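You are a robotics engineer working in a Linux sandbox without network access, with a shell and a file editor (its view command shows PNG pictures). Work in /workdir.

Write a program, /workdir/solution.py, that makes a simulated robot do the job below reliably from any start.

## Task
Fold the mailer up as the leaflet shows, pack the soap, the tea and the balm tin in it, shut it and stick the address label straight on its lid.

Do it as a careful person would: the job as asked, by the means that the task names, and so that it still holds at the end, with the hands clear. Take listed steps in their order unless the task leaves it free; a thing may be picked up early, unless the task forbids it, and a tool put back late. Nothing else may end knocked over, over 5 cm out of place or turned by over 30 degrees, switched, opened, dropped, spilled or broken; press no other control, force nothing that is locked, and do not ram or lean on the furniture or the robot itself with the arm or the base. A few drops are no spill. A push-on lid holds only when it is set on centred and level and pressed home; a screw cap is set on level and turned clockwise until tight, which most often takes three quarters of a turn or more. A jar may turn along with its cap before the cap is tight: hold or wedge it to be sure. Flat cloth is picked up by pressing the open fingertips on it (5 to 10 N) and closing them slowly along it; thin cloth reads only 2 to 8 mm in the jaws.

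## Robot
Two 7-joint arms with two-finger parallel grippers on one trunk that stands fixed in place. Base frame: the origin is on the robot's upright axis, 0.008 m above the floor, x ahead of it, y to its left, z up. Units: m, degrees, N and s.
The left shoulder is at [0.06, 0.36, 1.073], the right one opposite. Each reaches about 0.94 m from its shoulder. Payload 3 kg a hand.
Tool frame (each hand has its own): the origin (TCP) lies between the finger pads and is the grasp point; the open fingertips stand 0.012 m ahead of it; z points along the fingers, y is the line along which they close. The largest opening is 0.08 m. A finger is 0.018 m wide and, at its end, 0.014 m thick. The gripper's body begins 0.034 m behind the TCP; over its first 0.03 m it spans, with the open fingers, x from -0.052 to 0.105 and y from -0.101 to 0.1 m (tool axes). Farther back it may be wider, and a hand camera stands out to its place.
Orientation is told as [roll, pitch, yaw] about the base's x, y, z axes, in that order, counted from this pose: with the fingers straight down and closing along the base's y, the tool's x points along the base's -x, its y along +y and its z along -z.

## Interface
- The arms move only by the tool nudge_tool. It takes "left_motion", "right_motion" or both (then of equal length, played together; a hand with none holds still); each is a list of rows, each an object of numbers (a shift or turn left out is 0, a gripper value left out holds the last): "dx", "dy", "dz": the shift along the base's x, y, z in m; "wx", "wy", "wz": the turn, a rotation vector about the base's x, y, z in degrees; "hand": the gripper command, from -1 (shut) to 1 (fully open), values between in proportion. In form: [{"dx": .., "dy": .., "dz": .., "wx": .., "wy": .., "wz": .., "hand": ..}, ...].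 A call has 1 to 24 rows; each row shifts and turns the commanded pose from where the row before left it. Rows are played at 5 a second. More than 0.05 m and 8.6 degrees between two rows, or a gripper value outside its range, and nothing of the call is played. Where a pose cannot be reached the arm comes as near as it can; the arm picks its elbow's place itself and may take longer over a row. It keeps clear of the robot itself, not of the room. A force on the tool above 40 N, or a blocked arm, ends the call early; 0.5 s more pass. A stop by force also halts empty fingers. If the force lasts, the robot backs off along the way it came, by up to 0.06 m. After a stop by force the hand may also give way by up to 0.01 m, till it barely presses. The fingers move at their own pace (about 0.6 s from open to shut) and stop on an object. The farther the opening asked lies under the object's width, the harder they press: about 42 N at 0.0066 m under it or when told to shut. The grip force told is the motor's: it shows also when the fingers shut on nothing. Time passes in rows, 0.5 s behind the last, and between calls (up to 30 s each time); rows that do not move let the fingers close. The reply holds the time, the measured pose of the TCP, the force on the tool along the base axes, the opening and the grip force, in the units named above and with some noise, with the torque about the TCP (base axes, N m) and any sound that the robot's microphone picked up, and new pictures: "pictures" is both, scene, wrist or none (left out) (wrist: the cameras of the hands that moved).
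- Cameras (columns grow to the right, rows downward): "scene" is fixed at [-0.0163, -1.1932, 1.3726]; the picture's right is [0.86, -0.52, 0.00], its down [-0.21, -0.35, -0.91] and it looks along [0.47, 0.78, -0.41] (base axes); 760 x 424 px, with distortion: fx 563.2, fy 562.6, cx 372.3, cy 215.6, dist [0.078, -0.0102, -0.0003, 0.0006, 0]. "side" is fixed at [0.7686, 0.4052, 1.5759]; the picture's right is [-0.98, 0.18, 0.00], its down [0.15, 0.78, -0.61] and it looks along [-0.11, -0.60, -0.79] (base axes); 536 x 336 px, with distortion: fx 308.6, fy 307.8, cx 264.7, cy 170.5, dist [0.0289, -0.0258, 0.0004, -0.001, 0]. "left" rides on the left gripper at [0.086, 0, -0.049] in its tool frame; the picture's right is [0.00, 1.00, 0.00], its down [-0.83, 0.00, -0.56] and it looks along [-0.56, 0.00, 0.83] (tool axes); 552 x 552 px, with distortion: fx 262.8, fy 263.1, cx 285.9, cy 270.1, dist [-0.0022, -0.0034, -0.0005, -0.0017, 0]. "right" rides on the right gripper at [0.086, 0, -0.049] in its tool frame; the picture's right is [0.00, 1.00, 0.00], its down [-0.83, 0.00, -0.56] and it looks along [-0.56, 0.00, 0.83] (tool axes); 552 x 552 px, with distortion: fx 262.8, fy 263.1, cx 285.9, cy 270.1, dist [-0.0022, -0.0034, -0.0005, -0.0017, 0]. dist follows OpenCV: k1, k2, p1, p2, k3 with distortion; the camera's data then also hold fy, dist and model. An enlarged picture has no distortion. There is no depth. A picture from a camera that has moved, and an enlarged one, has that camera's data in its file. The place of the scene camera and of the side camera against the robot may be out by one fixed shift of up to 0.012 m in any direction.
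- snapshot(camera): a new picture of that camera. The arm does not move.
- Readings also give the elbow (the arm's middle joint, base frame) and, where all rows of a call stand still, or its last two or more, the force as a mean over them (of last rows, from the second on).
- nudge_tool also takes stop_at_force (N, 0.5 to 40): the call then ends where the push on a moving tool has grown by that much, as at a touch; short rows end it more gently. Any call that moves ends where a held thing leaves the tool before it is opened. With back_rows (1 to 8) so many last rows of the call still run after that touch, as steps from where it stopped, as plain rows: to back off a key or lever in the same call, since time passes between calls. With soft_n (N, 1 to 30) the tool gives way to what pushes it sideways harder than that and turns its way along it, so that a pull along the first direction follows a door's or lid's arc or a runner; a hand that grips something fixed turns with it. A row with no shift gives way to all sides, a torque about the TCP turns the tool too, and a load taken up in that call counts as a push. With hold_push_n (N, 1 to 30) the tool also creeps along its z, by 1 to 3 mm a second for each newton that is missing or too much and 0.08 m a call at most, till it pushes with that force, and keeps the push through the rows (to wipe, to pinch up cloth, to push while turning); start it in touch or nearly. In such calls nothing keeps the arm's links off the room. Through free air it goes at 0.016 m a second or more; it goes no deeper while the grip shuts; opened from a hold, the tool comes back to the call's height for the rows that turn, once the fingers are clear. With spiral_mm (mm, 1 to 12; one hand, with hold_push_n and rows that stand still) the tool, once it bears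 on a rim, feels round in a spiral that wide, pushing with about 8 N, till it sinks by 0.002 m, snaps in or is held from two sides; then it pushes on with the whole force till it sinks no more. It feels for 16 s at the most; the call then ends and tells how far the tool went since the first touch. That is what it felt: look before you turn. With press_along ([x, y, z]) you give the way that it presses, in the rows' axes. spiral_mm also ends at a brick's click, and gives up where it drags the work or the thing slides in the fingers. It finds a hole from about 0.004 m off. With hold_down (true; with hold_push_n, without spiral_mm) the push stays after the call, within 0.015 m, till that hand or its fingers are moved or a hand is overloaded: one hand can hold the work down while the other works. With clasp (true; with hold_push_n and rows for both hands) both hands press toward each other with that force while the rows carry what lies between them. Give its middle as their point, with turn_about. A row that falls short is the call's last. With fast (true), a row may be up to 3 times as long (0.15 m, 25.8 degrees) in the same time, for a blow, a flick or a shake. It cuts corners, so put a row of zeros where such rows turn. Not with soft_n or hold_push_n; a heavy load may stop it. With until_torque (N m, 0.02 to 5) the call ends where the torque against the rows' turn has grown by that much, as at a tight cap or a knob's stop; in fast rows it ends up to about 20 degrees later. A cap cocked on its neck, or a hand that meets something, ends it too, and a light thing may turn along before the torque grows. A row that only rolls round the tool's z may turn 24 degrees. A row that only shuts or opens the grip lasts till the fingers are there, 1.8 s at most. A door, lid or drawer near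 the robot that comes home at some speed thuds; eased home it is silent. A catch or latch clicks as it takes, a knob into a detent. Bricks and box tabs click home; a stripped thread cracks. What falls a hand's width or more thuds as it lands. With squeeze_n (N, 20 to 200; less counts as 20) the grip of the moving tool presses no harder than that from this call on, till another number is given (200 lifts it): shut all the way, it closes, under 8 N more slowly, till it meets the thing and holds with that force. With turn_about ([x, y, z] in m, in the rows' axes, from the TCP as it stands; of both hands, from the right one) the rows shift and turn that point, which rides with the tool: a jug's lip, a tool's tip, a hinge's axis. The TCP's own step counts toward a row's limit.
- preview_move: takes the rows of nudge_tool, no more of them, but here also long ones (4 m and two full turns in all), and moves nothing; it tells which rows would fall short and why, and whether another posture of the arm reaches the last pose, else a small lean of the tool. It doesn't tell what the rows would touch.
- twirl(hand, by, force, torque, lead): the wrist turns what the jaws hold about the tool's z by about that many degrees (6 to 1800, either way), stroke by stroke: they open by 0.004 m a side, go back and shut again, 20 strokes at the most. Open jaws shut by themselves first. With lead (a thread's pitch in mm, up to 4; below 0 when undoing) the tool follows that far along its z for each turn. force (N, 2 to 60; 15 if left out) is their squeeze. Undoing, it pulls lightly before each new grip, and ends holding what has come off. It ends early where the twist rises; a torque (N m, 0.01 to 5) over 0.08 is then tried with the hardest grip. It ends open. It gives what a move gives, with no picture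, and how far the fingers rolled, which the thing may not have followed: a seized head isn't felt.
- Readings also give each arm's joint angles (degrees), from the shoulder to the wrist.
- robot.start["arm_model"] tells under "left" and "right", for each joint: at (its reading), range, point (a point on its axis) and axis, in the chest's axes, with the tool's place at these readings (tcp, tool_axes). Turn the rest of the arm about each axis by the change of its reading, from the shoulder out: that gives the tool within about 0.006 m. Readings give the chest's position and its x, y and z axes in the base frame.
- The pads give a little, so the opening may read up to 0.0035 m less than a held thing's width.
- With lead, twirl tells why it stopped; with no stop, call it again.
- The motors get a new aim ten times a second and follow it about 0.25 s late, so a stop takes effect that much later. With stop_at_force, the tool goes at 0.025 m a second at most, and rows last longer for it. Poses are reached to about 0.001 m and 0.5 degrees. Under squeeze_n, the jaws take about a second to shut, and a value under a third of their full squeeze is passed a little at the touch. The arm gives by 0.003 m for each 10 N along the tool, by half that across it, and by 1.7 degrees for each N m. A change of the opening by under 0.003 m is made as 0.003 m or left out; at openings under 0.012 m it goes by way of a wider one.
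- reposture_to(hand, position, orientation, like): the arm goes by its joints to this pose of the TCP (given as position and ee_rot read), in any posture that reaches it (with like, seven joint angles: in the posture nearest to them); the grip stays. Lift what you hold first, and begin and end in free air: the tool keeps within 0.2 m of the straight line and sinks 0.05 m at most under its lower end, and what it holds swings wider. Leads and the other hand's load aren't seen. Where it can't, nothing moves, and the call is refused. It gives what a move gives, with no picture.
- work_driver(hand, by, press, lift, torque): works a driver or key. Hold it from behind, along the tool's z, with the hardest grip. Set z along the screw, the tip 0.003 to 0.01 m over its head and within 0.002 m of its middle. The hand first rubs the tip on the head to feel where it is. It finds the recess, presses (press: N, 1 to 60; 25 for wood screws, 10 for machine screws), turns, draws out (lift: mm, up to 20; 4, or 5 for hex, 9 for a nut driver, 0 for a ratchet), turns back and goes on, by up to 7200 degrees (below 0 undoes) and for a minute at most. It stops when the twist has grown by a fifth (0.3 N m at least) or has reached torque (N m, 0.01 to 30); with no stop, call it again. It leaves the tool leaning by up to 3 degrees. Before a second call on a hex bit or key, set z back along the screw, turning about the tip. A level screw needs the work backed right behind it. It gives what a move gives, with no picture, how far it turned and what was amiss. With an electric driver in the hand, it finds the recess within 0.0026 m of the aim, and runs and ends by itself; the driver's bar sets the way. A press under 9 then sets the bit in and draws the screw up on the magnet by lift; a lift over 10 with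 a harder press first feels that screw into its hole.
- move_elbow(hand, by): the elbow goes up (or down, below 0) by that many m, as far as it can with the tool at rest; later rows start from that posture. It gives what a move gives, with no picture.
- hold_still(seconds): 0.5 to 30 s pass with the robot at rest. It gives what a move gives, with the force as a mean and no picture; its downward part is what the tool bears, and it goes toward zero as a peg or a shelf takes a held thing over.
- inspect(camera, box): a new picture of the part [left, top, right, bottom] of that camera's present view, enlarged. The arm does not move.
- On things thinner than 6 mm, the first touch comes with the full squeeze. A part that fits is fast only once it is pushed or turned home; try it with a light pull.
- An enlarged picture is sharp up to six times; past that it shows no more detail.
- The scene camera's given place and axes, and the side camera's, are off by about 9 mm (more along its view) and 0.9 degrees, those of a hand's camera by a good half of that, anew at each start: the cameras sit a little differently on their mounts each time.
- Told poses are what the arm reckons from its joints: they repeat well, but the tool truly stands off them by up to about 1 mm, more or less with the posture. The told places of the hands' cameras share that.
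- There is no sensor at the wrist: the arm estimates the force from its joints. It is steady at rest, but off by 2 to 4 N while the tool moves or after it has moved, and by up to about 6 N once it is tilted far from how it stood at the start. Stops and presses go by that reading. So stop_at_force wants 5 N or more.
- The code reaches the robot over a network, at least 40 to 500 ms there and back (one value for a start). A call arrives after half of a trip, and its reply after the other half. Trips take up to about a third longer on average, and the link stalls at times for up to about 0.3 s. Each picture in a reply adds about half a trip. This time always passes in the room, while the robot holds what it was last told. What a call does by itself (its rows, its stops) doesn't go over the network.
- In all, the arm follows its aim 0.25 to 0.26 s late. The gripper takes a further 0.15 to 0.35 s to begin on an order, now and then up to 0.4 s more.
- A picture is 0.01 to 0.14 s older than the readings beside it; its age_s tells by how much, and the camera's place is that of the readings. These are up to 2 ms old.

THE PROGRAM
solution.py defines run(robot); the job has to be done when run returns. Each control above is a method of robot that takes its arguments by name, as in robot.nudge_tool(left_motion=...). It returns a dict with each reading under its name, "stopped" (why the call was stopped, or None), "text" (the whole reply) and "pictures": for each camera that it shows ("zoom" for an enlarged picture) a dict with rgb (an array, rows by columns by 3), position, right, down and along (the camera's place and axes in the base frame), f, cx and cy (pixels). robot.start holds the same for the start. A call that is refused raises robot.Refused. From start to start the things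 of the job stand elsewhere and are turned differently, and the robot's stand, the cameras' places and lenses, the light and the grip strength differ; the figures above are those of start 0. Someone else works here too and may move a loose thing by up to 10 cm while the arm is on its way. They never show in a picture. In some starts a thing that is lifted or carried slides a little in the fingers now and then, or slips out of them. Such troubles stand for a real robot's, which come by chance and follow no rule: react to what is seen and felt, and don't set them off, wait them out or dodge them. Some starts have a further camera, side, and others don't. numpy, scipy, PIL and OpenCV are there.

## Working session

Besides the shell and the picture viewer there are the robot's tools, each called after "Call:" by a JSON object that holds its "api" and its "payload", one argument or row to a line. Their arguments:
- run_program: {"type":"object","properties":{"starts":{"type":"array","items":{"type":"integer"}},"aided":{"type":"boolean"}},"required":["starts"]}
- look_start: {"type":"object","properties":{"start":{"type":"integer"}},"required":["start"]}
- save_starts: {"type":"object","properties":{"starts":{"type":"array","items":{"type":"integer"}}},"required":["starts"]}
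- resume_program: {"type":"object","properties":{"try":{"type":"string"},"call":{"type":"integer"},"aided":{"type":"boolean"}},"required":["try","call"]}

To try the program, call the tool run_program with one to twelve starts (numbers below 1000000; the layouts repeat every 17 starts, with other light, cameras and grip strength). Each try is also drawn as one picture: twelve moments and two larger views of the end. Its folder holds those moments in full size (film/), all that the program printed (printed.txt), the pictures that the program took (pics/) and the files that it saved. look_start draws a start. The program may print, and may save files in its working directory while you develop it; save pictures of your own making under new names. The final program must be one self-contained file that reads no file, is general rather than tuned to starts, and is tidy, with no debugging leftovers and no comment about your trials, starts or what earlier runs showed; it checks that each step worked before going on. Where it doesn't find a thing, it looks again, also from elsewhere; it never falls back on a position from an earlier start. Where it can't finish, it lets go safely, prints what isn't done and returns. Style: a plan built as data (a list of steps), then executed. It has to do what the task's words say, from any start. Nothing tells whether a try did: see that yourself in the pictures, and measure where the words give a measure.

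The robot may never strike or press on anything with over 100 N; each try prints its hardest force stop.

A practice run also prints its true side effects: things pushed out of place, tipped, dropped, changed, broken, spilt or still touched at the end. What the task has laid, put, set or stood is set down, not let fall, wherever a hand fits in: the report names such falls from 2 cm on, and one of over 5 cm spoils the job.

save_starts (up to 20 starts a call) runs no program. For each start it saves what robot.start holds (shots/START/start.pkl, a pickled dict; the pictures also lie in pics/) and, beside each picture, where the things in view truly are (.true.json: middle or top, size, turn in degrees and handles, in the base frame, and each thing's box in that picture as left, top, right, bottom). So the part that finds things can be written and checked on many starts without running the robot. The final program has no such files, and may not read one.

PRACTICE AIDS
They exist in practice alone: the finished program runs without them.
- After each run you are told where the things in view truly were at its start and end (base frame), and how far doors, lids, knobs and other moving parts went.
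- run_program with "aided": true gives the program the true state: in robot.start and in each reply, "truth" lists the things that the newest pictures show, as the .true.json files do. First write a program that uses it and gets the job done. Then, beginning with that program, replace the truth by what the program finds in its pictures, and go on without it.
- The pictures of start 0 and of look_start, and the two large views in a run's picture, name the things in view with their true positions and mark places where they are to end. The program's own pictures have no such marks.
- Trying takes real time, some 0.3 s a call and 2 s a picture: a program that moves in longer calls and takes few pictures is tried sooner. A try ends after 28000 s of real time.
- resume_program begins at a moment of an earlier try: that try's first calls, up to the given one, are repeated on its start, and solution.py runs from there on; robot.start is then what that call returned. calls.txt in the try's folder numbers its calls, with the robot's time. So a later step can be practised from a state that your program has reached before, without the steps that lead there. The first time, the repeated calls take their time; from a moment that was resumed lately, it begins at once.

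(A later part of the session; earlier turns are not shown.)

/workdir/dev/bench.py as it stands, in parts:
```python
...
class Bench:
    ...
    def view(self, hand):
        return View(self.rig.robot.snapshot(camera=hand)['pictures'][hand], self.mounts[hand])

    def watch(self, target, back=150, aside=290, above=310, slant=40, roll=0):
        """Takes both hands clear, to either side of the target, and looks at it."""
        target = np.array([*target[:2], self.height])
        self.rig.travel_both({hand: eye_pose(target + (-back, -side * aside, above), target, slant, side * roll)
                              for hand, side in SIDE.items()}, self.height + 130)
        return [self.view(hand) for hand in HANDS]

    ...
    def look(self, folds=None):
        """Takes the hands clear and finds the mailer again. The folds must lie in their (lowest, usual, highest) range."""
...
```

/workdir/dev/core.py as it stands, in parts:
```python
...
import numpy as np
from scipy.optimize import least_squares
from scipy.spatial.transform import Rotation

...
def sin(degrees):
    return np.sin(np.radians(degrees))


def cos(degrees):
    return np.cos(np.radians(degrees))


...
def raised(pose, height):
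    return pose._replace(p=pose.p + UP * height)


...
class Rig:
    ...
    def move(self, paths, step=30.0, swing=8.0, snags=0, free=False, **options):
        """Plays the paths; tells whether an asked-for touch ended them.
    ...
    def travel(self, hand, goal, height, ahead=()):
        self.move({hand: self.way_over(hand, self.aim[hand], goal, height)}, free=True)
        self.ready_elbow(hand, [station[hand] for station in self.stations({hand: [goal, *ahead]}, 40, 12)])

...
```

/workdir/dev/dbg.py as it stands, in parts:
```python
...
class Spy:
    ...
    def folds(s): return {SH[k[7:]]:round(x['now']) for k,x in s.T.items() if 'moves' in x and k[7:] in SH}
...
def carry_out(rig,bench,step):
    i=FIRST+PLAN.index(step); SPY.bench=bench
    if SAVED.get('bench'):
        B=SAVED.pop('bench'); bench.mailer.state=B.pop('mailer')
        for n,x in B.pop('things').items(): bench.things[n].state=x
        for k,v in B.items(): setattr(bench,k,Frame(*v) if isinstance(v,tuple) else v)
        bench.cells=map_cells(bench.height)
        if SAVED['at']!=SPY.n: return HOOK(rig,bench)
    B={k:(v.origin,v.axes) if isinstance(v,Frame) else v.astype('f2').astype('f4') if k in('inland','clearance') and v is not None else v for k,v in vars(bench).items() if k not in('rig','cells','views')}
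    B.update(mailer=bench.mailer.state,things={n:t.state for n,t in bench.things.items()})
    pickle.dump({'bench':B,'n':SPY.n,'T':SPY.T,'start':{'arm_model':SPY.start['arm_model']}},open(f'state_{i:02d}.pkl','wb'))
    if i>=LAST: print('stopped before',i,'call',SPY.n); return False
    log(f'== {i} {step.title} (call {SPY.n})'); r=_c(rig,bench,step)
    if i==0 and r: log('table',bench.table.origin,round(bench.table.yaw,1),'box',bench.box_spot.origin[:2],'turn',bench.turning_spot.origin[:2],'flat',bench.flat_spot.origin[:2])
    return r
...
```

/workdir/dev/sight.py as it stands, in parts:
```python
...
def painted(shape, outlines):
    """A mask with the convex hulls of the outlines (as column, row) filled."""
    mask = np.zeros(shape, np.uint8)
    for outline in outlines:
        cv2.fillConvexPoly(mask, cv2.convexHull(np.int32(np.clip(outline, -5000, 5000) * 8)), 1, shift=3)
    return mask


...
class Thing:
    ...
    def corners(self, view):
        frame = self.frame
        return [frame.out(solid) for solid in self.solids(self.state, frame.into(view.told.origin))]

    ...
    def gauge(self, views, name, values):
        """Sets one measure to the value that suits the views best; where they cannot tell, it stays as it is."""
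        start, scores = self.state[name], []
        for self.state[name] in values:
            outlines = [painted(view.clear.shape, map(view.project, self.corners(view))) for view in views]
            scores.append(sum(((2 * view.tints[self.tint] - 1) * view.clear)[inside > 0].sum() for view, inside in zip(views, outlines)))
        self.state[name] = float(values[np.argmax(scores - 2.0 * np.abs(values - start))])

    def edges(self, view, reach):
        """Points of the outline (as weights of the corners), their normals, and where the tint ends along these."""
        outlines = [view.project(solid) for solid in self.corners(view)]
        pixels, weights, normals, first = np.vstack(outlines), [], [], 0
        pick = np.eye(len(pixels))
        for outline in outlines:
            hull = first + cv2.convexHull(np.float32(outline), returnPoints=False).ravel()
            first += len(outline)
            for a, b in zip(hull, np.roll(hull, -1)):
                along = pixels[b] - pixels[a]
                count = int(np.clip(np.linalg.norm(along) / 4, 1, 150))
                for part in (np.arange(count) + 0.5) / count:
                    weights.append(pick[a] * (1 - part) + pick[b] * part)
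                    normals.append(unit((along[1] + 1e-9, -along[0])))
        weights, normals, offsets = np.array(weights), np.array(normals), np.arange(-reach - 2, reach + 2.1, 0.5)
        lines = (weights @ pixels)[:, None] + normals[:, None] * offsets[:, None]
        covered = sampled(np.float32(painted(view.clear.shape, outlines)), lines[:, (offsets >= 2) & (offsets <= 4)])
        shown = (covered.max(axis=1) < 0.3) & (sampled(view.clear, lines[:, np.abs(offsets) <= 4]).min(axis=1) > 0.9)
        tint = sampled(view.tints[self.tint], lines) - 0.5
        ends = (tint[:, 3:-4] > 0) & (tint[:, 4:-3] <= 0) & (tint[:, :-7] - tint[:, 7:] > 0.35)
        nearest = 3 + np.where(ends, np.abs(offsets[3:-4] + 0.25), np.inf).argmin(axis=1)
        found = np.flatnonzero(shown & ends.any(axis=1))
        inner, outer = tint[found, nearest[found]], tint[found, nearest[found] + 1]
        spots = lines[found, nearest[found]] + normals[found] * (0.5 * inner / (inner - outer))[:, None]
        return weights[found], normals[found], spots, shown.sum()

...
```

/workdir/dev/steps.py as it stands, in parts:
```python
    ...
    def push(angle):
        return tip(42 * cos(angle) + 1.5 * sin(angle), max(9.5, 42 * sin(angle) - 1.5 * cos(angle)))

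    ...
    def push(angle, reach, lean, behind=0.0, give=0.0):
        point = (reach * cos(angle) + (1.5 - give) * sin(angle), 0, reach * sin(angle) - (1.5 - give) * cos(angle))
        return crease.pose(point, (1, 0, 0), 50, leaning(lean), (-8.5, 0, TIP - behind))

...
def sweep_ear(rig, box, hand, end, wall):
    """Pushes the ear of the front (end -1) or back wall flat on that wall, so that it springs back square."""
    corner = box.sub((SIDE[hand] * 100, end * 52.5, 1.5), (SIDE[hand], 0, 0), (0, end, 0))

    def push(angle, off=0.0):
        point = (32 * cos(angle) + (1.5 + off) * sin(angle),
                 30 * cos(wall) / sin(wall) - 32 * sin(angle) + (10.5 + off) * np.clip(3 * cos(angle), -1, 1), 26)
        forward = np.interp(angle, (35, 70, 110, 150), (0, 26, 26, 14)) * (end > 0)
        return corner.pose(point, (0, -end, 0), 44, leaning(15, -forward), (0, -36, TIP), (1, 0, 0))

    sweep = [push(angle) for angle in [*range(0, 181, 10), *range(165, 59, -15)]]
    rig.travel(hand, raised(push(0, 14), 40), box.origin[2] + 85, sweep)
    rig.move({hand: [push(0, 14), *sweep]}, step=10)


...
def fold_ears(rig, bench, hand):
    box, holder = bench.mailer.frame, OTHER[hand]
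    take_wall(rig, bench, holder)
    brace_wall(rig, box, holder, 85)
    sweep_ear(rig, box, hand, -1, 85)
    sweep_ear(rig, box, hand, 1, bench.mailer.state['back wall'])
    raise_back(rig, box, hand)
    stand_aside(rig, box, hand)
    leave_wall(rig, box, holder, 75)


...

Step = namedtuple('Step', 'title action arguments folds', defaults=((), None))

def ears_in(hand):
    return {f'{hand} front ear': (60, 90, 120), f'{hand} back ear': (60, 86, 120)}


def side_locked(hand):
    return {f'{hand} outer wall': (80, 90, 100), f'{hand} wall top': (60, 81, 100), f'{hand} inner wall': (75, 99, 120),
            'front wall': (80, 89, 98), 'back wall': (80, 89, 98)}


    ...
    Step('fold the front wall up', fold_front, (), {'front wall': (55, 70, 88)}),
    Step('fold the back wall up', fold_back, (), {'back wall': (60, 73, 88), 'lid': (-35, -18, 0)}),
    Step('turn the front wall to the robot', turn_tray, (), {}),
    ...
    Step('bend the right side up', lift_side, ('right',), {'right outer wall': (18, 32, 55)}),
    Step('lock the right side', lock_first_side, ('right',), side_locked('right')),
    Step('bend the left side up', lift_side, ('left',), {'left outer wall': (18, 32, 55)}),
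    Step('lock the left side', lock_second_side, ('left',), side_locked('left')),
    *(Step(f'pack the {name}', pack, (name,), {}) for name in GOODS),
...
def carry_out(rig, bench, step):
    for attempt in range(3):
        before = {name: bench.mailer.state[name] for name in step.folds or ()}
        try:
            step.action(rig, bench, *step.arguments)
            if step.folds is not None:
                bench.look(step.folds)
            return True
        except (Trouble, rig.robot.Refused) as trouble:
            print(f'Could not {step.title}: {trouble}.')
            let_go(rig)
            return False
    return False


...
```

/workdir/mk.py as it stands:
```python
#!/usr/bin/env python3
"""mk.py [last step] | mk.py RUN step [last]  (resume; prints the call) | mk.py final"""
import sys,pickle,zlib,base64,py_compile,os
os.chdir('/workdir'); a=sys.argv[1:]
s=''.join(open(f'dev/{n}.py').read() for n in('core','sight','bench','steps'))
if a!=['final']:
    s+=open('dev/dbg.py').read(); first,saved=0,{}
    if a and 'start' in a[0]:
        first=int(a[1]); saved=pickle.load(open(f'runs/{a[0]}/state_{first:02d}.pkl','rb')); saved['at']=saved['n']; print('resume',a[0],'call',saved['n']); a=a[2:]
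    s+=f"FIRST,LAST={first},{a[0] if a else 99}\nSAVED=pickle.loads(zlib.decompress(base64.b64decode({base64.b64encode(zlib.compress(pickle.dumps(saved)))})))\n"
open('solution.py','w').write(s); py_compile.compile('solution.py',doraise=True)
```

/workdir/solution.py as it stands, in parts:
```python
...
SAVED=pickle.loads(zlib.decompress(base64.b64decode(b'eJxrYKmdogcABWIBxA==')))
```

```bash
cd /workdir && grep -n "def sweep_ear" -A32 dev/steps_old.py; grep -n "def fold_ear" -A22 dev/steps_old.py; sed -n 150,165p runs/086_start24/joints.txt; grep -n "^ *160" -A3 runs/086_start24/calls.txt | cut -c1-400
```

```text
144:def fold_ear(rig, M, hand, end, wall, first=0):
145-    E = M.sub((SIDE[hand] * 100, end * 52.5, 1.5), (SIDE[hand], 0, 0), (0, end, 0))
146-
147-    def push(angle, off=0.0):
148-        point = (32 * cos(angle) + (1.5 + off) * sin(angle), 30 * cos(wall) / sin(wall) - 32 * sin(angle) + (10.5 + off) * np.clip(3 * cos(angle), -1, 1), 26)
149-        forward = np.interp(angle, (35, 70, 110, 150), (0, 26, 26, 14)) * (end > 0)
150-        return E.pose(point, (0, -end, 0), 44, leaning(15, -forward), (0, -36, TIP), (1, 0, 0))
151-
152-    rig.travel(hand, push(first, 14), M.origin[2] + 85)
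153-    rep('at ear', M)
154-    rig.move({hand: [push(angle) for angle in range(first, 61, 10)]})
155-    rep('60 ' + near(rig.measured(hand), tframe(), lim=2), M)
156-    rig.move({hand: [push(angle) for angle in range(70, 181, 10)]})
157-    rep('in', M)
158-    rig.move({hand: [push(angle) for angle in range(165, 59, -15)]})
159-    rep('rest', M)
160-
161-
162-def lift_side(rig, M, hand, wall):
163-    side, holder = SIDE[hand], OTHER[hand]
164-    S = M.sub((side * 103.3, 0, 1.5), (side, 0, 0), (0, 1, 0))
165-
166-    def pad(angle, out=0):
160:160 311.9 s nudge_tool
161-161 313.5 s nudge_tool
162-162 315.8 s nudge_tool
163-163 317.3 s nudge_tool
```

View /workdir/runs/086_start24/look_150.jpg

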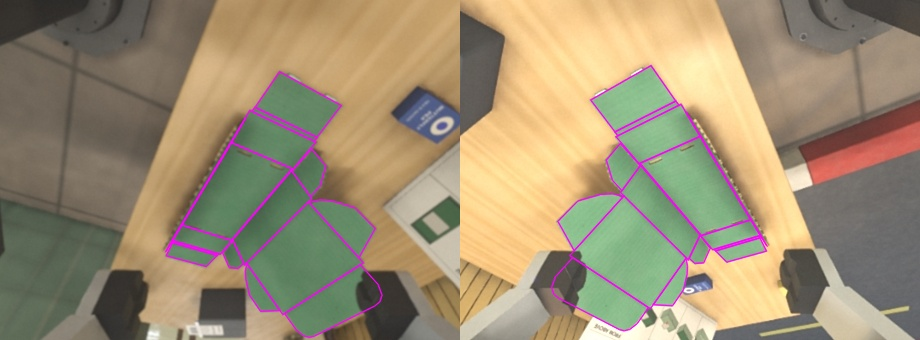

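View /workdir/runs/086_start24/film.png

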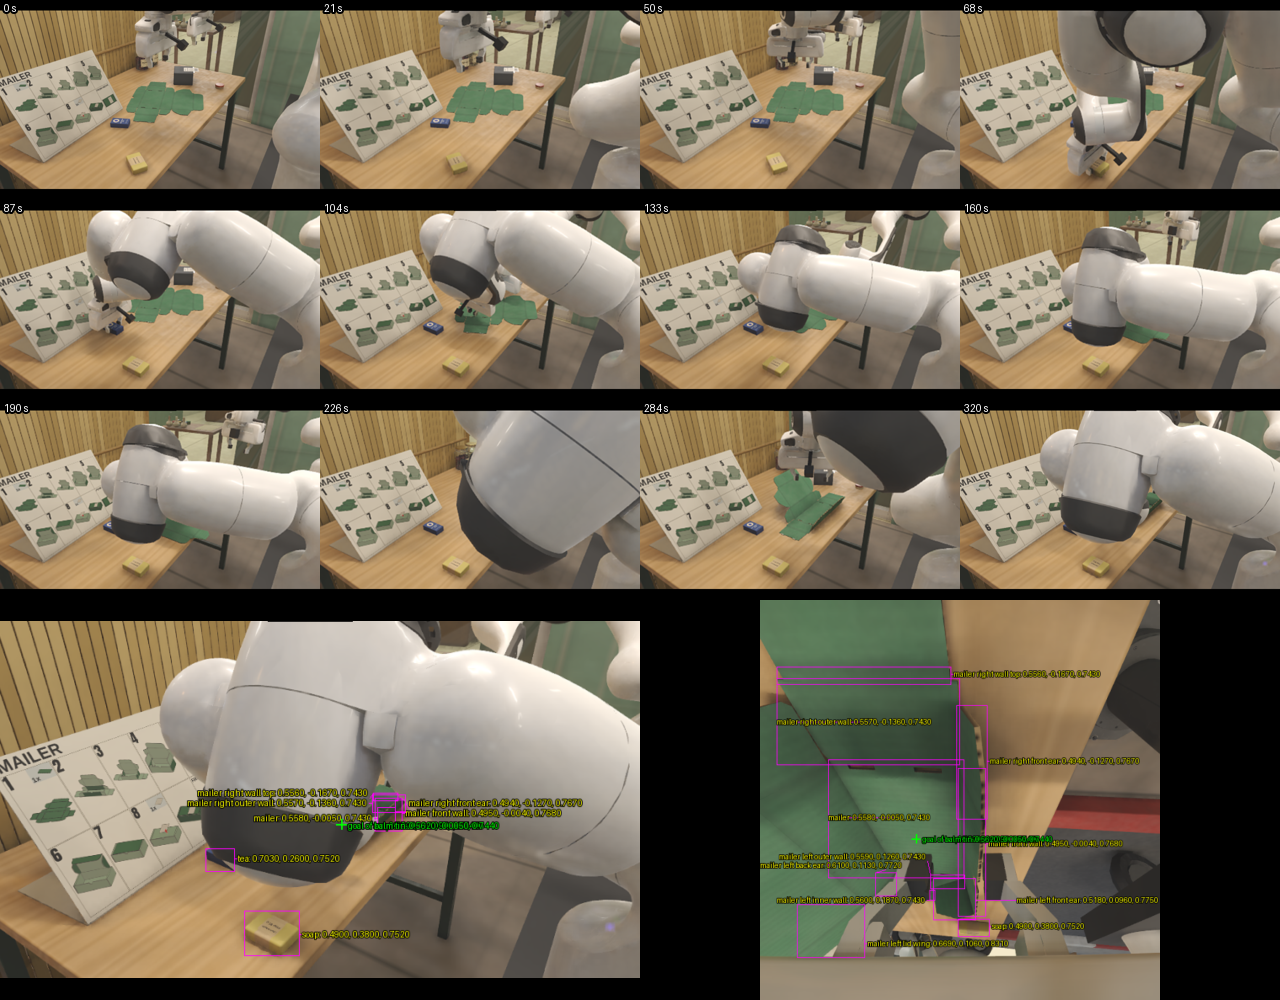

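```bash
cd /workdir && python - <<'E'
import re
s=open('dev/steps.py').read()
s=s.replace("""        point = (32 * cos(angle) + (1.5 + off) * sin(angle),
                 30 * cos(wall) / sin(wall) - 32 * sin(angle) + (10.5 + off) * np.clip(3 * cos(angle), -1, 1), 26)
""","""        slope = np.interp(angle, (0, 30, 100, 170), (wall, 85, 85, wall + 3))
        point = (32 * cos(angle) + (1.5 + off) * sin(angle),
                 30 * cos(slope) / sin(slope) - 32 * sin(angle) + (10.5 + off) * np.clip(3 * cos(angle), -1, 1), 26)
""")
s=s.replace("sweep_ear(rig, box, hand, -1, 85)","sweep_ear(rig, box, hand, -1, 82)")
s=s.replace("""    rig.travel(hand, raised(push(0, 14), 40), box.origin[2] + 85, sweep)
    rig.move({hand: [push(0, 14), *sweep]}, step=10)""","""    rig.travel(hand, raised(push(0, 16), 40), box.origin[2] + 85, sweep)
    rig.move({hand: [push(0, 16), *sweep]}, step=10)""")
s=s.replace("{'back wall': (60, 73, 88), 'lid': (-35, -18, 0)}","{'back wall': (55, 68, 88), 'lid': (-35, -15, 0), 'base': (-6, 0, 12)}")
open('dev/steps.py','w').write(s)
s=open('dev/core.py').read()
s=s.replace("from scipy.optimize import least_squares\n","")
open('dev/core.py','w').write(s)
E
./mk.py 086_start24 10
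```

```text
resume 086_start24 call 150
```

Call:
{"api": "resume_program", "payload": {
  "try": "086_start24",
  "call": 150,
  "aided": true
}}

```text
start 24: the program ran to its end; ended at 501 s after 106 calls; force stops 0; side effects: none; picture: runs/087_start24/film.png
truly, at the start (base frame, m): mailer middle [0.73, -0.053, 0.743], turned 115.0 degrees; soap middle [0.497, 0.368, 0.752], turned -31.0 degrees; mailer inside top [0.726, -0.054, 0.744], turned 115.0 degrees; tea middle [0.704, 0.217, 0.752], turned -63.0 degrees; balm tin middle [0.493, -0.37, 0.752], turned 41.0 degrees; address label middle [0.669, -0.365, 0.816], turned -61.0 degrees; mailer left lid wing middle [0.634, -0.222, 0.743], turned to 0.0 degrees (shut 90.0, open 0.0); mailer tuck flap middle [0.519, -0.152, 0.743], turned to -0.0 degrees (shut 90.0, open 0.0); mailer lid middle [0.587, -0.12, 0.743], turned to -0.0 degrees (shut 90.0, open 0.0); label feeder middle [0.705, -0.345, 0.779], turned -61.0 degrees; mailer right inner wall middle [0.648, 0.121, 0.743], turned to 0.0 degrees (shut 90.0, open 0.0); mailer left back ear middle [0.711, -0.197, 0.743], turned to 0.0 degrees (shut 90.0, open 0.0); mailer right wall top middle [0.661, 0.094, 0.743], turned to 0.0 degrees (shut 90.0, open 0.0); mailer right back ear middle [0.607, 0.025, 0.743], turned to 0.0 degrees (shut 90.0, open 0.0); mailer back wall middle [0.658, -0.087, 0.743], turned to -0.0 degrees (shut 90.0, open 0.0); mailer right outer wall middle [0.674, 0.066, 0.743], turned to -0.0 degrees (shut 90.0, open 0.0)
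truly, at the end (base frame, m): mailer middle [0.56, 0.001, 0.743], turned -89.0 degrees; soap middle [0.49, 0.38, 0.752], turned 0.0 degrees; mailer inside top [0.564, 0.001, 0.744], turned -89.0 degrees; tea middle [0.703, 0.26, 0.752], turned -90.0 degrees; balm tin middle [0.493, -0.37, 0.752], turned 41.0 degrees; address label middle [0.669, -0.365, 0.816], turned -61.0 degrees; mailer left lid wing middle [0.629, 0.114, 0.847], turned to -1.4 degrees (shut 90.0, open 0.0); mailer right lid wing middle [0.632, -0.11, 0.847], turned to -1.3 degrees (shut 90.0, open 0.0); mailer right wall top middle [0.561, -0.099, 0.798], turned to 80.6 degrees (shut 90.0, open 0.0); mailer left front ear middle [0.528, 0.106, 0.769], turned to 77.9 degrees (shut 90.0, open 0.0); mailer tuck flap middle [0.652, 0.003, 0.918], turned to 1.3 degrees (shut 90.0, open 0.0); mailer right front ear middle [0.531, -0.099, 0.769], turned to 89.5 degrees (shut 90.0, open 0.0); mailer right outer wall middle [0.561, -0.102, 0.77], turned to 89.5 degrees (shut 90.0, open 0.0); mailer right inner wall middle [0.561, -0.095, 0.772], turned to 98.6 degrees (shut 90.0, open 0.0); mailer left inner wall middle [0.557, 0.193, 0.743], turned to -0.0 degrees (shut 90.0, open 0.0); mailer left wall top middle [0.557, 0.163, 0.743], turned to 0.1 degrees (shut 90.0, open 0.0)
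truly, parts that move: mailer left lid wing turns from 90 (shut) to 0 (open) degrees: 0 at the start, -1.5 to 0.3 on the way, -1.4 at the end; mailer tuck flap turns from 90 (shut) to 0 (open) degrees: -0 at the start, -0 to 2.2 on the way, 1.3 at the end; mailer lid turns from 90 (shut) to 0 (open) degrees: -0 at the start, -38.6 to 10.4 on the way, -15 at the end; mailer right inner wall turns from 90 (shut) to 0 (open) degrees: 0 at the start, -0.5 to 109 on the way, 98.6 at the end; mailer left back ear turns from 90 (shut) to 0 (open) degrees: 0 at the start, -10.7 to 144.2 on the way, 75.3 at the end; mailer right wall top turns from 90 (shut) to 0 (open) degrees: 0 at the start, -0.8 to 99.2 on the way, 80.6 at the end; mailer right back ear turns from 90 (shut) to 0 (open) degrees: 0 at the start, -10.7 to 151.7 on the way, 89.4 at the end; mailer back wall turns from 90 (shut) to 0 (open) degrees: -0 at the start, -0 to 140.9 on the way, 87.3 at the end
Could not lock the right side: the front wall stands at 70 degrees.
Not done: lock the right side; bend the left side
```

```bash
cd /workdir && cut -c1-200 runs/087_start24/log.txt; ls runs/087_start24
```

```text
== 10 fold the left ears in (call 150)
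 151 take_wall/travel B=62 F=68 Lid=-14 |0,-0 -0 t0|| 
 153 pinch_board/grip F=76 |0,-0 -0 t0|| g2.9 
 154 fold_ears/brace_wall F=84 |-1,-0 -0 t0||1,-1,13 
 155 ready_elbow/reposture  |-1,-0 -0 t0||2,-1,13 
 156 sweep_ear/travel  |-1,1 -0 t0||-0,-0,12 
 157 fold_ears/sweep_ear LFe=171 |-1,1 -0 t0||2,-1,12 
 158 fold_ears/sweep_ear LFe=90 |-1,1 -0 t0||2,0,12 
 159 sweep_ear/travel  |-1,1 -0 t0||2,0,13 
 160 fold_ears/sweep_ear LBe=144 |-1,2 -0 t0||2,0,14 
 161 fold_ears/sweep_ear B=52 LBe=79 |-1,1 -0 t0||2,0,13 
 162 raise_back/travel  |-1,1 -0 t0||0,2,13 
 163 fold_ears/raise_back  |-1,1 -0 t0||1,1,13 
 164 pinch_board/grip LBe=90 |-1,1 -0 t0||1,1,13 g2.9 
 165 fold_ears/raise_back B=66 |-1,1 -0 t0||1,0,13 
 166 raise_back/grip LBe=79 |-1,1 -0 t0||1,1,12 g39.8 
 167 fold_ears/raise_back  |-1,1 -0 t0||0,2,12 
 168 stand_aside/travel  |-1,1 -0 t0||1,1,12 
 169 fold_ears/leave_wall F=75 |0,-0 -0 t0|| 
 170 leave_wall/grip F=69 |0,-0 -0 t0|| g39.8 
 174 LOOK 0.94 off -0,-1 -0 t0 B=62 t=-1 F=71(68) LBe=85(79) LFe=90 Lid=-12
== 11 fold the right ears in (call 174)
 177 pinch_board/grip  |-0,0 -0 t0|| g2.9 
 178 fold_ears/brace_wall F=84 |1,0 -0 t0|-3,-3,16| 
 179 ready_elbow/reposture  |1,0 -0 t0|-3,-3,15| 
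 180 sweep_ear/travel B=63 |1,0 -0 t0|-3,-3,16| 
 181 fold_ears/sweep_ear RFe=172 |1,0 -0 t0|-2,-2,15| 
 182 fold_ears/sweep_ear RFe=89 |1,0 -0 t0|-1,-1,13| 
 183 sweep_ear/travel B=58 |1,0 -0 t0|-0,-1,13| 
 184 fold_ears/sweep_ear RBe=152 |1,1 -0 t0|-0,-2,13| 
 185 fold_ears/sweep_ear B=52 RBe=80 |1,1 -0 t0|-0,-1,13| 
 186 raise_back/travel  |1,1 -0 t0|0,-2,13| 
 187 fold_ears/raise_back  |1,1 -0 t0|-1,-2,13| 
 188 pinch_board/grip RBe=90 |1,1 -0 t0|-1,-1,13| g2.9 
 189 fold_ears/raise_back B=66 |1,1 -0 t0|-0,-1,13| 
 190 raise_back/grip RBe=80 |1,1 1 t0|0,-1,13| g39.8 
 191 fold_ears/raise_back  |1,1 -0 t0|1,-0,11| 
 192 stand_aside/travel  |1,0 -0 t0|1,-1,12| 
 193 fold_ears/leave_wall F=75 |-0,0 -0 t0|| 
 194 leave_wall/grip F=69 |-0,0 -0 t0|| g39.8 
 198 LOOK 0.93 off -0,-1 -0 t0 B=63 t=-0 F=70 LBe=85(79) LFe=90 Lid=-11(-15) RBe=85(80) RFe=90
== 12 bend the right side up (call 198)
 201 pinch_board/grip  |-0,0 -0 t0|| g2.9 
 203 lift_side B=53 |-0,1 -0 t10|| 
 204 lift_side B=44 |-0,4 -0 t19|| 
 205 lift_side F=72 |-1,4 -0 t18||6,3,-0 
 206 lift_side B=60 RI=4 RO=6 RT=4 |-1,1 1 t0|| 
 207 lift_side/brace_wall F=88 |-0,1 1 t0|-5,-1,14| 
 208 lift_side RI=0 RO=31 RT=0 |-0,1 1 t0|-5,-1,13| 
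 209 lift_side  |-0,1 1 t0|-3,-1,12| 
 210 raise_back/travel  |1,1 1 t0|-3,-2,14| 
 211 lift_side/raise_back  |1,1 1 t0|-2,-1,13| 
 212 pinch_board/grip RBe=90 |1,1 -0 t0|-2,-1,13| g2.9 
 213 lift_side/raise_back B=74 |1,1 1 t0|-1,-0,13| 
 214 raise_back/grip B=67 RBe=80 RO=28 |1,1 -0 t0|-1,0,13| g39.8 
 215 lift_side/raise_back  |1,1 -0 t0|-0,0,13| 
 216 stand_aside/travel  |1,1 -0 t0|-1,0,14| 
 217 lift_side/leave_wall F=73 |-0,0 -0 t0|| 
 218 leave_wall/grip F=69 |-0,0 -0 t0|| g39.8 
 220 watch/travel_both RO=31 |-0,0 -0 t0|| 
 222 LOOK 0.92 off 0,-0 -0 t0 B=63 t=-0 F=70 LBe=84(79) LFe=90 Lid=-11(-15) RBe=85(80) RFe=90 RO=31
== 13 lock the right side (call 222)
 225 pinch_board/grip B=64 |0,-0 -0 t0|| g2.9 
 226 hold_both_walls/brace_wall F=90 |-1,1 -0 t0||2,-1,14 
 227 hold_both_walls/travel  |-1,1 -0 t0||4,-2,14 
 228 lock_first_side/hold_both_walls B=87 |-1,1 -0 t0|-1,1,6|4,-1,13 
 229 pinch_board/grip LBe=76 LFe=78 |-1,1 -0 t0|-2,-1,6|4,-1,14 g2.9 
 230 hold_both_walls/grip  |0,1 1 t0|-1,-2,5| g29.8 
 232 roll_side/travel  |0,2 1 t0|-0,-1,6| g19.8 
 233 lock_first_side/roll_side RI=3 RO=87 RT=4 |-1,3 1 t0|-1,1,6| g19.7 
 234 lock_first_side/roll_side RBe=90 RI=29 RO=90 RT=99 |-1,3 1 t0|-0,-1,7| g59.8 
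 235 lock_first_side/roll_side RI=58 |0,3 1 t0|2,1,5| g28.8 
 236 lock_first_side/roll_side RI=67 RT=94 |0,3 1 t0|-0,-0,6| g21.1 
 237 lock_first_side/roll_side RI=90 RT=79 |-1,2 1 t0|-0,-2,6| g17.3 
 238 lock_first_side/roll_side RI=108 RT=70 |1,2 1 t0|4,0,4| g15.8 
 240 lock_first_side/roll_side RI=102 RT=78 |0,2 1 t0|3,-0,7|1,-2,5 g9.8 
 241 lock_first_side/roll_side  |0,3 1 t0|2,-1,6| g9.4 >>heard: click, click
 242 lock_first_side/roll_side  |0,3 1 t0|2,-0,6|3,-4,15 g9.4 
 243 lock_first_side/roll_side  |0,3 1 t0|2,0,5|5,-6,25 g9.4 
 244 lock_first_side/roll_side RT=81 |0,3 1 t0|1,-1,7| g9.4 
 245 roll_side/grip RI=99 |0,2 1 t0|0,-2,7| g40.3 
 246 lock_first_side/roll_side  |0,2 1 t0|3,-3,5| g40.3 
 247 stand_aside/travel  |0,2 1 t0|2,-4,4| 
 248 lock_first_side/grip  |0,2 1 t0|| g39.8 
 252 LOOK 0.87 off 1,-1 -0 t0 B=85 t=1 F=70(89) LBe=84(75) LFe=90(78) Lid=-10(-15) RBe=85(89) RFe=90 RI=99 RO=92 RT=81
!! Could not lock the right side: the front wall stands at 70 degrees.
 253 let_go/grip  |1,-1 -0 t0|| g79.8 
 255 let_go/grip  |1,-1 -0 t0|| g80.0 
!! Not done: lock the right side; bend the left side up; lock the left side; pack the soap; pack the tea; pack the balm tin; fold the left wing; fold the right wing; fold the tuck flap; shut the lid; 
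calls.txt
film
film.png
joints.txt
log.txt
look_174.jpg
look_198.jpg
look_222.jpg
look_252.jpg
pics
printed.txt
solution.py
state_10.pkl
state_11.pkl
state_12.pkl
state_13.pkl
```

View /workdir/runs/087_start24/look_252.jpg

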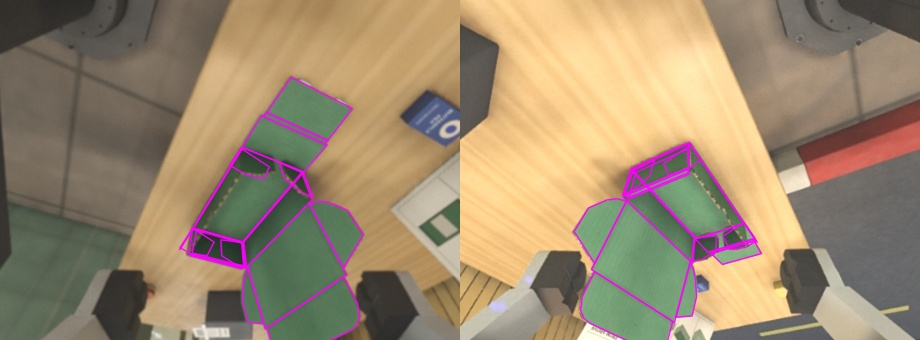

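```bash
cd /workdir && python - <<'E'
s=open('dev/sight.py').read()
a=s.index("        start, scores = self.state[name], []"); b=s.index("    def edges")
s=s[:a]+"""        start, covers = self.state[name], []
        tint, clear = np.hstack([2 * view.tints[self.tint] - 1 for view in views]), np.hstack([view.clear for view in views])
        for self.state[name] in (start, *values):
            covers.append(clear * np.hstack([painted(view.clear.shape, map(view.project, self.corners(view))) for view in views]))
        gains = [np.sum((cover - covers[0]) * tint - 0.5 * np.abs(cover - covers[0])) for cover in covers[1:]]
        self.state[name] = float(values[np.argmax(gains - 0.5 * np.abs(values - start))])

"""+s[b:]
open('dev/sight.py','w').write(s)
s=open('dev/bench.py').read()
s=s.replace("def watch(self, target, back=150,","def watch(self, target, back=100,")
open('dev/bench.py','w').write(s)
s=open('dev/dbg.py').read()
s=s.replace("        if SAVED['at']!=SPY.n: return HOOK(rig,bench)\n","        if SAVED.get('skip'): step=step._replace(action=lambda *a:None)\n")
open('dev/dbg.py','w').write(s)
s=open('mk.py').read()
s=s.replace("""first=int(a[1]); saved=""","""first,*call=map(int,a[1].split('@')); saved=""").replace("saved['at']=saved['n'];","saved.update({'n':call[0],'skip':1} if call else {});")
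open('mk.py','w').write(s)
E
./mk.py 087_start24 13@249
```

```text
resume 087_start24 call 249
```

Call:
{"api": "resume_program", "payload": {
  "try": "087_start24",
  "call": 249,
  "aided": true
}}

```text
start 24: the program ran to its end; ended at 501 s after 7 calls; force stops 0; side effects: none; picture: runs/088_start24/film.png
truly, at the start (base frame, m): mailer middle [0.73, -0.053, 0.743], turned 115.0 degrees; soap middle [0.497, 0.368, 0.752], turned -31.0 degrees; mailer inside top [0.726, -0.054, 0.744], turned 115.0 degrees; tea middle [0.704, 0.217, 0.752], turned -63.0 degrees; balm tin middle [0.493, -0.37, 0.752], turned 41.0 degrees; address label middle [0.669, -0.365, 0.816], turned -61.0 degrees; mailer left lid wing middle [0.634, -0.222, 0.743], turned to 0.0 degrees (shut 90.0, open 0.0); mailer tuck flap middle [0.519, -0.152, 0.743], turned to -0.0 degrees (shut 90.0, open 0.0); mailer lid middle [0.587, -0.12, 0.743], turned to -0.0 degrees (shut 90.0, open 0.0); label feeder middle [0.705, -0.345, 0.779], turned -61.0 degrees; mailer right inner wall middle [0.648, 0.121, 0.743], turned to 0.0 degrees (shut 90.0, open 0.0); mailer left back ear middle [0.711, -0.197, 0.743], turned to 0.0 degrees (shut 90.0, open 0.0); mailer right wall top middle [0.661, 0.094, 0.743], turned to 0.0 degrees (shut 90.0, open 0.0); mailer right back ear middle [0.607, 0.025, 0.743], turned to 0.0 degrees (shut 90.0, open 0.0); mailer back wall middle [0.658, -0.087, 0.743], turned to -0.0 degrees (shut 90.0, open 0.0); mailer right outer wall middle [0.674, 0.066, 0.743], turned to -0.0 degrees (shut 90.0, open 0.0)
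truly, at the end (base frame, m): mailer middle [0.56, 0.001, 0.743], turned -89.0 degrees; soap middle [0.49, 0.38, 0.752], turned 0.0 degrees; mailer inside top [0.564, 0.001, 0.744], turned -89.0 degrees; tea middle [0.703, 0.26, 0.752], turned -90.0 degrees; balm tin middle [0.493, -0.37, 0.752], turned 41.0 degrees; address label middle [0.669, -0.365, 0.816], turned -61.0 degrees; mailer left lid wing middle [0.629, 0.114, 0.847], turned to -1.4 degrees (shut 90.0, open 0.0); mailer right lid wing middle [0.632, -0.11, 0.847], turned to -1.3 degrees (shut 90.0, open 0.0); mailer right wall top middle [0.561, -0.099, 0.798], turned to 80.6 degrees (shut 90.0, open 0.0); mailer tuck flap middle [0.652, 0.003, 0.918], turned to 1.3 degrees (shut 90.0, open 0.0); mailer left front ear middle [0.528, 0.106, 0.769], turned to 77.9 degrees (shut 90.0, open 0.0); mailer right outer wall middle [0.561, -0.102, 0.77], turned to 89.5 degrees (shut 90.0, open 0.0); mailer right inner wall middle [0.561, -0.095, 0.772], turned to 98.6 degrees (shut 90.0, open 0.0); mailer left back ear middle [0.59, 0.107, 0.77], turned to 75.3 degrees (shut 90.0, open 0.0); mailer left inner wall middle [0.557, 0.193, 0.743], turned to -0.0 degrees (shut 90.0, open 0.0); mailer right back ear middle [0.592, -0.098, 0.77], turned to 89.4 degrees (shut 90.0, open 0.0)
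truly, parts that move: mailer left lid wing turns from 90 (shut) to 0 (open) degrees: 0 at the start, -1.5 to 0.3 on the way, -1.4 at the end; mailer tuck flap turns from 90 (shut) to 0 (open) degrees: -0 at the start, -0 to 1.3 on the way, 1.3 at the end; mailer lid turns from 90 (shut) to 0 (open) degrees: -0 at the start, -15 to -0 on the way, -15 at the end; mailer right inner wall turns from 90 (shut) to 0 (open) degrees: 0 at the start, -0.5 to 109 on the way, 98.6 at the end; mailer left back ear turns from 90 (shut) to 0 (open) degrees: 0 at the start, -1.3 to 144.2 on the way, 75.3 at the end; mailer right wall top turns from 90 (shut) to 0 (open) degrees: 0 at the start, -0.8 to 99.2 on the way, 80.6 at the end; mailer right back ear turns from 90 (shut) to 0 (open) degrees: 0 at the start, -1.3 to 151.7 on the way, 89.4 at the end; mailer back wall turns from 90 (shut) to 0 (open) degrees: -0 at the start, -0 to 87.3 on the way, 87.3 at the end
Could not lock the right side: the front wall stands at 101 degrees.
Not done: lock the right side; bend the left side
```

```bash
cd /workdir && grep LOOK runs/088_start24/log.txt; ls runs/088_start24/pics runs/087_start24/pics | head -40; cat dev/off.py; cat runs/088_start24/pics/*left.json | head -c 900
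```

```text
 252 LOOK 0.90 off 1,-1 -0 t0 B=85 t=1 F=101(89) LBe=84(75) LFe=90(78) Lid=-11(-15) RBe=85(80) RFe=91 RI=99 RO=92 RT=81
runs/087_start24/pics:
184_right.json
184_right.png
210_left.json
210_left.png
211_right.json
211_right.png
236_left.json
236_left.png
237_right.json
237_right.png
262_left.json
262_left.png
263_right.json
263_right.png
295_left.json
295_left.png
296_right.json
296_right.png

runs/088_start24/pics:
297_left.json
297_left.png
298_right.json
298_right.png
import sys,pickle,glob,json,time
exec(''.join(open(f'/workdir/dev/{n}.py').read() for n in('core','sight','bench')))
np.set_printoptions(precision=1,suppress=True,linewidth=200)
def overlay(pic,view,things,k=1):
    im=cv2.resize(np.ascontiguousarray(pic['rgb'][...,::-1]),None,fx=k,fy=k)
    for t in things:
        for s in t.corners(view): cv2.polylines(im,[cv2.convexHull(np.int32(((view.project(s)+.5)*k-.5).clip(-5000,5000)*8))],True,(255,0,255),1,cv2.LINE_AA,3)
    return im
def grid(ims,n,f='/tmp/m.png'):
    ims=ims+[ims[0]*0]*(-len(ims)%n); cv2.imwrite(f,np.vstack([np.hstack(ims[i:i+n]) for i in range(0,len(ims),n)]))
def plan_map(b):
    im=np.zeros((*MAP_SHAPE,3),np.uint8); im[b.inland>0]=(110,160,200); im[(b.inland>0)&(b.intrusion(b.cells)>0)]=(90,120,150); im[b.clearance<0]=(40,40,40)
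    def draw(S,c,t=1):
        for s in S: cv2.polylines(im,[cv2.convexHull(np.int32((s[:,:2]-MAP_CORNER)[:,::-1]/MAP_CELL))],True,c,t)
    F=mailer_faces(b.mailer.state,UP*500)
    draw([b.mailer.frame.out(f) for f in F],(0,160,0)); draw([b.flat_spot.out(f) for f in F],(255,255,255)); draw([b.box_spot.out(F[0])],(255,0,255))
    for n,c in zip(GOODS,((0,255,255),(255,0,0),(0,0,255))):
        t=b.things[n]; draw([t.frame.out(GOODS[n].solid)],c)
        if b.intrusion(t.frame.origin)>0:
            p=b.parking_place(n,'left' if t.state['y']>-100 else 'right'); t.state.update(x=p[0],y=p[1],yaw=b.table.yaw); draw([t.frame.out(GOODS[n].solid)],c,2)
    return np.ascontiguousarray(im[::-1,::-1])
{"position": [0.46, 0.2911, 1.052], "right": [0.945, 0.3271, -0.0021], "down": [0.2504, -0.7196, 0.6477], "along": [0.2103, -0.6126, -0.7619], "f": 262.8, "cx": 285.9, "cy": 270.1, "fy": 263.1, "dist": [-0.0022, -0.0034, -0.0005, -0.0017, 0], "model": "radial", "age_s": 0.049}
```

```bash
cd /workdir && python - <<'E'
s=open('dev/steps.py').read()
s=s.replace("""Step = namedtuple('Step', 'title action arguments folds', defaults=((), None))""","""Step = namedtuple('Step', 'title action arguments folds locks', defaults=((), None, False))""")
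s=s.replace("""            'front wall': (80, 89, 98), 'back wall': (80, 89, 98)}""","""            'front wall': (75, 89, 120), 'back wall': (75, 88, 120), 'base': (-6, 0, 6), **ears_in(hand)}""")
s=s.replace("side_locked('right'))","side_locked('right'), True)").replace("side_locked('left'))","side_locked('left'), True)")
s=s.replace("""                bench.look(step.folds)
""","""                bench.look(step.folds)
            if step.locks:
                bench.fix(step.folds)
""")
open('dev/steps.py','w').write(s)
s=open('dev/bench.py').read()
s=s.rstrip('\n')+'''

    def fix(self, folds):
        """Takes these folds as held at their usual angles from now on."""
        self.mailer.state.update({name: usual for name, (_, usual, _) in folds.items()})
        self.loose -= set(folds)
'''
open('dev/bench.py','w').write(s)
E
./mk.py 087_start24 13@249
```

```text
resume 087_start24 call 249
```

Call:
{"api": "resume_program", "payload": {
  "try": "087_start24",
  "call": 249,
  "aided": true
}}

```text
start 24: the program ran to its end; ended at 881 s after 197 calls; force stops 0; side effects: none; picture: runs/089_start24/film.png
truly, at the start (base frame, m): mailer middle [0.73, -0.053, 0.743], turned 115.0 degrees; soap middle [0.497, 0.368, 0.752], turned -31.0 degrees; mailer inside top [0.726, -0.054, 0.744], turned 115.0 degrees; tea middle [0.704, 0.217, 0.752], turned -63.0 degrees; balm tin middle [0.493, -0.37, 0.752], turned 41.0 degrees; address label middle [0.669, -0.365, 0.816], turned -61.0 degrees; mailer left lid wing middle [0.634, -0.222, 0.743], turned to 0.0 degrees (shut 90.0, open 0.0); mailer tuck flap middle [0.519, -0.152, 0.743], turned to -0.0 degrees (shut 90.0, open 0.0); mailer lid middle [0.587, -0.12, 0.743],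 turned to -0.0 degrees (shut 90.0, open 0.0); label feeder middle [0.705, -0.345, 0.779], turned -61.0 degrees; mailer right inner wall middle [0.648, 0.121, 0.743], turned to 0.0 degrees (shut 90.0, open 0.0); mailer left back ear middle [0.711, -0.197, 0.743], turned to 0.0 degrees (shut 90.0, open 0.0); mailer right wall top middle [0.661, 0.094, 0.743], turned to 0.0 degrees (shut 90.0, open 0.0); mailer right back ear middle [0.607, 0.025, 0.743], turned to 0.0 degrees (shut 90.0, open 0.0); mailer back wall middle [0.658, -0.087, 0.743], turned to -0.0 degrees (shut 90.0, open 0.0); mailer right outer wall middle [0.674, 0.066, 0.743], turned to -0.0 degrees (shut 90.0, open 0.0)
truly, at the end (base frame, m): mailer middle [0.563, 0.0, 0.743], turned -88.0 degrees; soap middle [0.565, 0.046, 0.755], turned 2.0 degrees; tea middle [0.566, -0.053, 0.755], turned -88.0 degrees; balm tin middle [0.562, -0.004, 0.755], turned 29.0 degrees; address label middle [0.669, -0.365, 0.816], turned -61.0 degrees; mailer left wall top middle [0.561, 0.1, 0.798], turned to 81.0 degrees (shut 90.0, open 0.0); mailer right wall top middle [0.566, -0.1, 0.798], turned to 84.5 degrees (shut 90.0, open 0.0); mailer left front ear middle [0.531, 0.099, 0.769], turned to 89.5 degrees (shut 90.0, open 0.0); mailer left outer wall middle [0.56, 0.103, 0.77], turned to 89.6 degrees (shut 90.0, open 0.0); mailer left lid wing middle [0.562, 0.09, 0.775], turned to 94.8 degrees (shut 90.0, open 0.0); mailer right lid wing middle [0.567, -0.091, 0.775], turned to 94.5 degrees (shut 90.0, open 0.0); mailer right outer wall middle [0.566, -0.104, 0.77], turned to 89.5 degrees (shut 90.0, open 0.0); mailer left inner wall middle [0.561, 0.097, 0.772], turned to 99.1 degrees (shut 90.0, open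 0.0); mailer right inner wall middle [0.566, -0.097, 0.771], turned to 94.7 degrees (shut 90.0, open 0.0); mailer lid middle [0.564, 0.0, 0.795], turned to 91.5 degrees (shut 90.0, open 0.0); mailer front wall middle [0.511, -0.002, 0.77], turned to 89.3 degrees (shut 90.0, open 0.0)
truly, parts that move: mailer left lid wing turns from 90 (shut) to 0 (open) degrees: 0 at the start, -1.4 to 172 on the way, 94.8 at the end; mailer tuck flap turns from 90 (shut) to 0 (open) degrees: -0 at the start, -0 to 109.4 on the way, 88 at the end; mailer lid turns from 90 (shut) to 0 (open) degrees: -0 at the start, -15.7 to 91.5 on the way, 91.5 at the end; mailer right inner wall turns from 90 (shut) to 0 (open) degrees: 0 at the start, 0 to 98.6 on the way, 94.7 at the end; mailer left back ear turns from 90 (shut) to 0 (open) degrees: 0 at the start, 0 to 90 on the way, 89.5 at the end; mailer right wall top turns from 90 (shut) to 0 (open) degrees: 0 at the start, 0 to 84.7 on the way, 84.5 at the end; mailer right back ear turns from 90 (shut) to 0 (open) degrees: 0 at the start, 0 to 89.8 on the way, 89.5 at the end; mailer back wall turns from 90 (shut) to 0 (open) degrees: -0 at the start, -0 to 91.4 on the way, 91.1 at the end
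Could not shut the lid: the lid stands at 121 degrees.
Not done: shut the lid; stick the label on.
```

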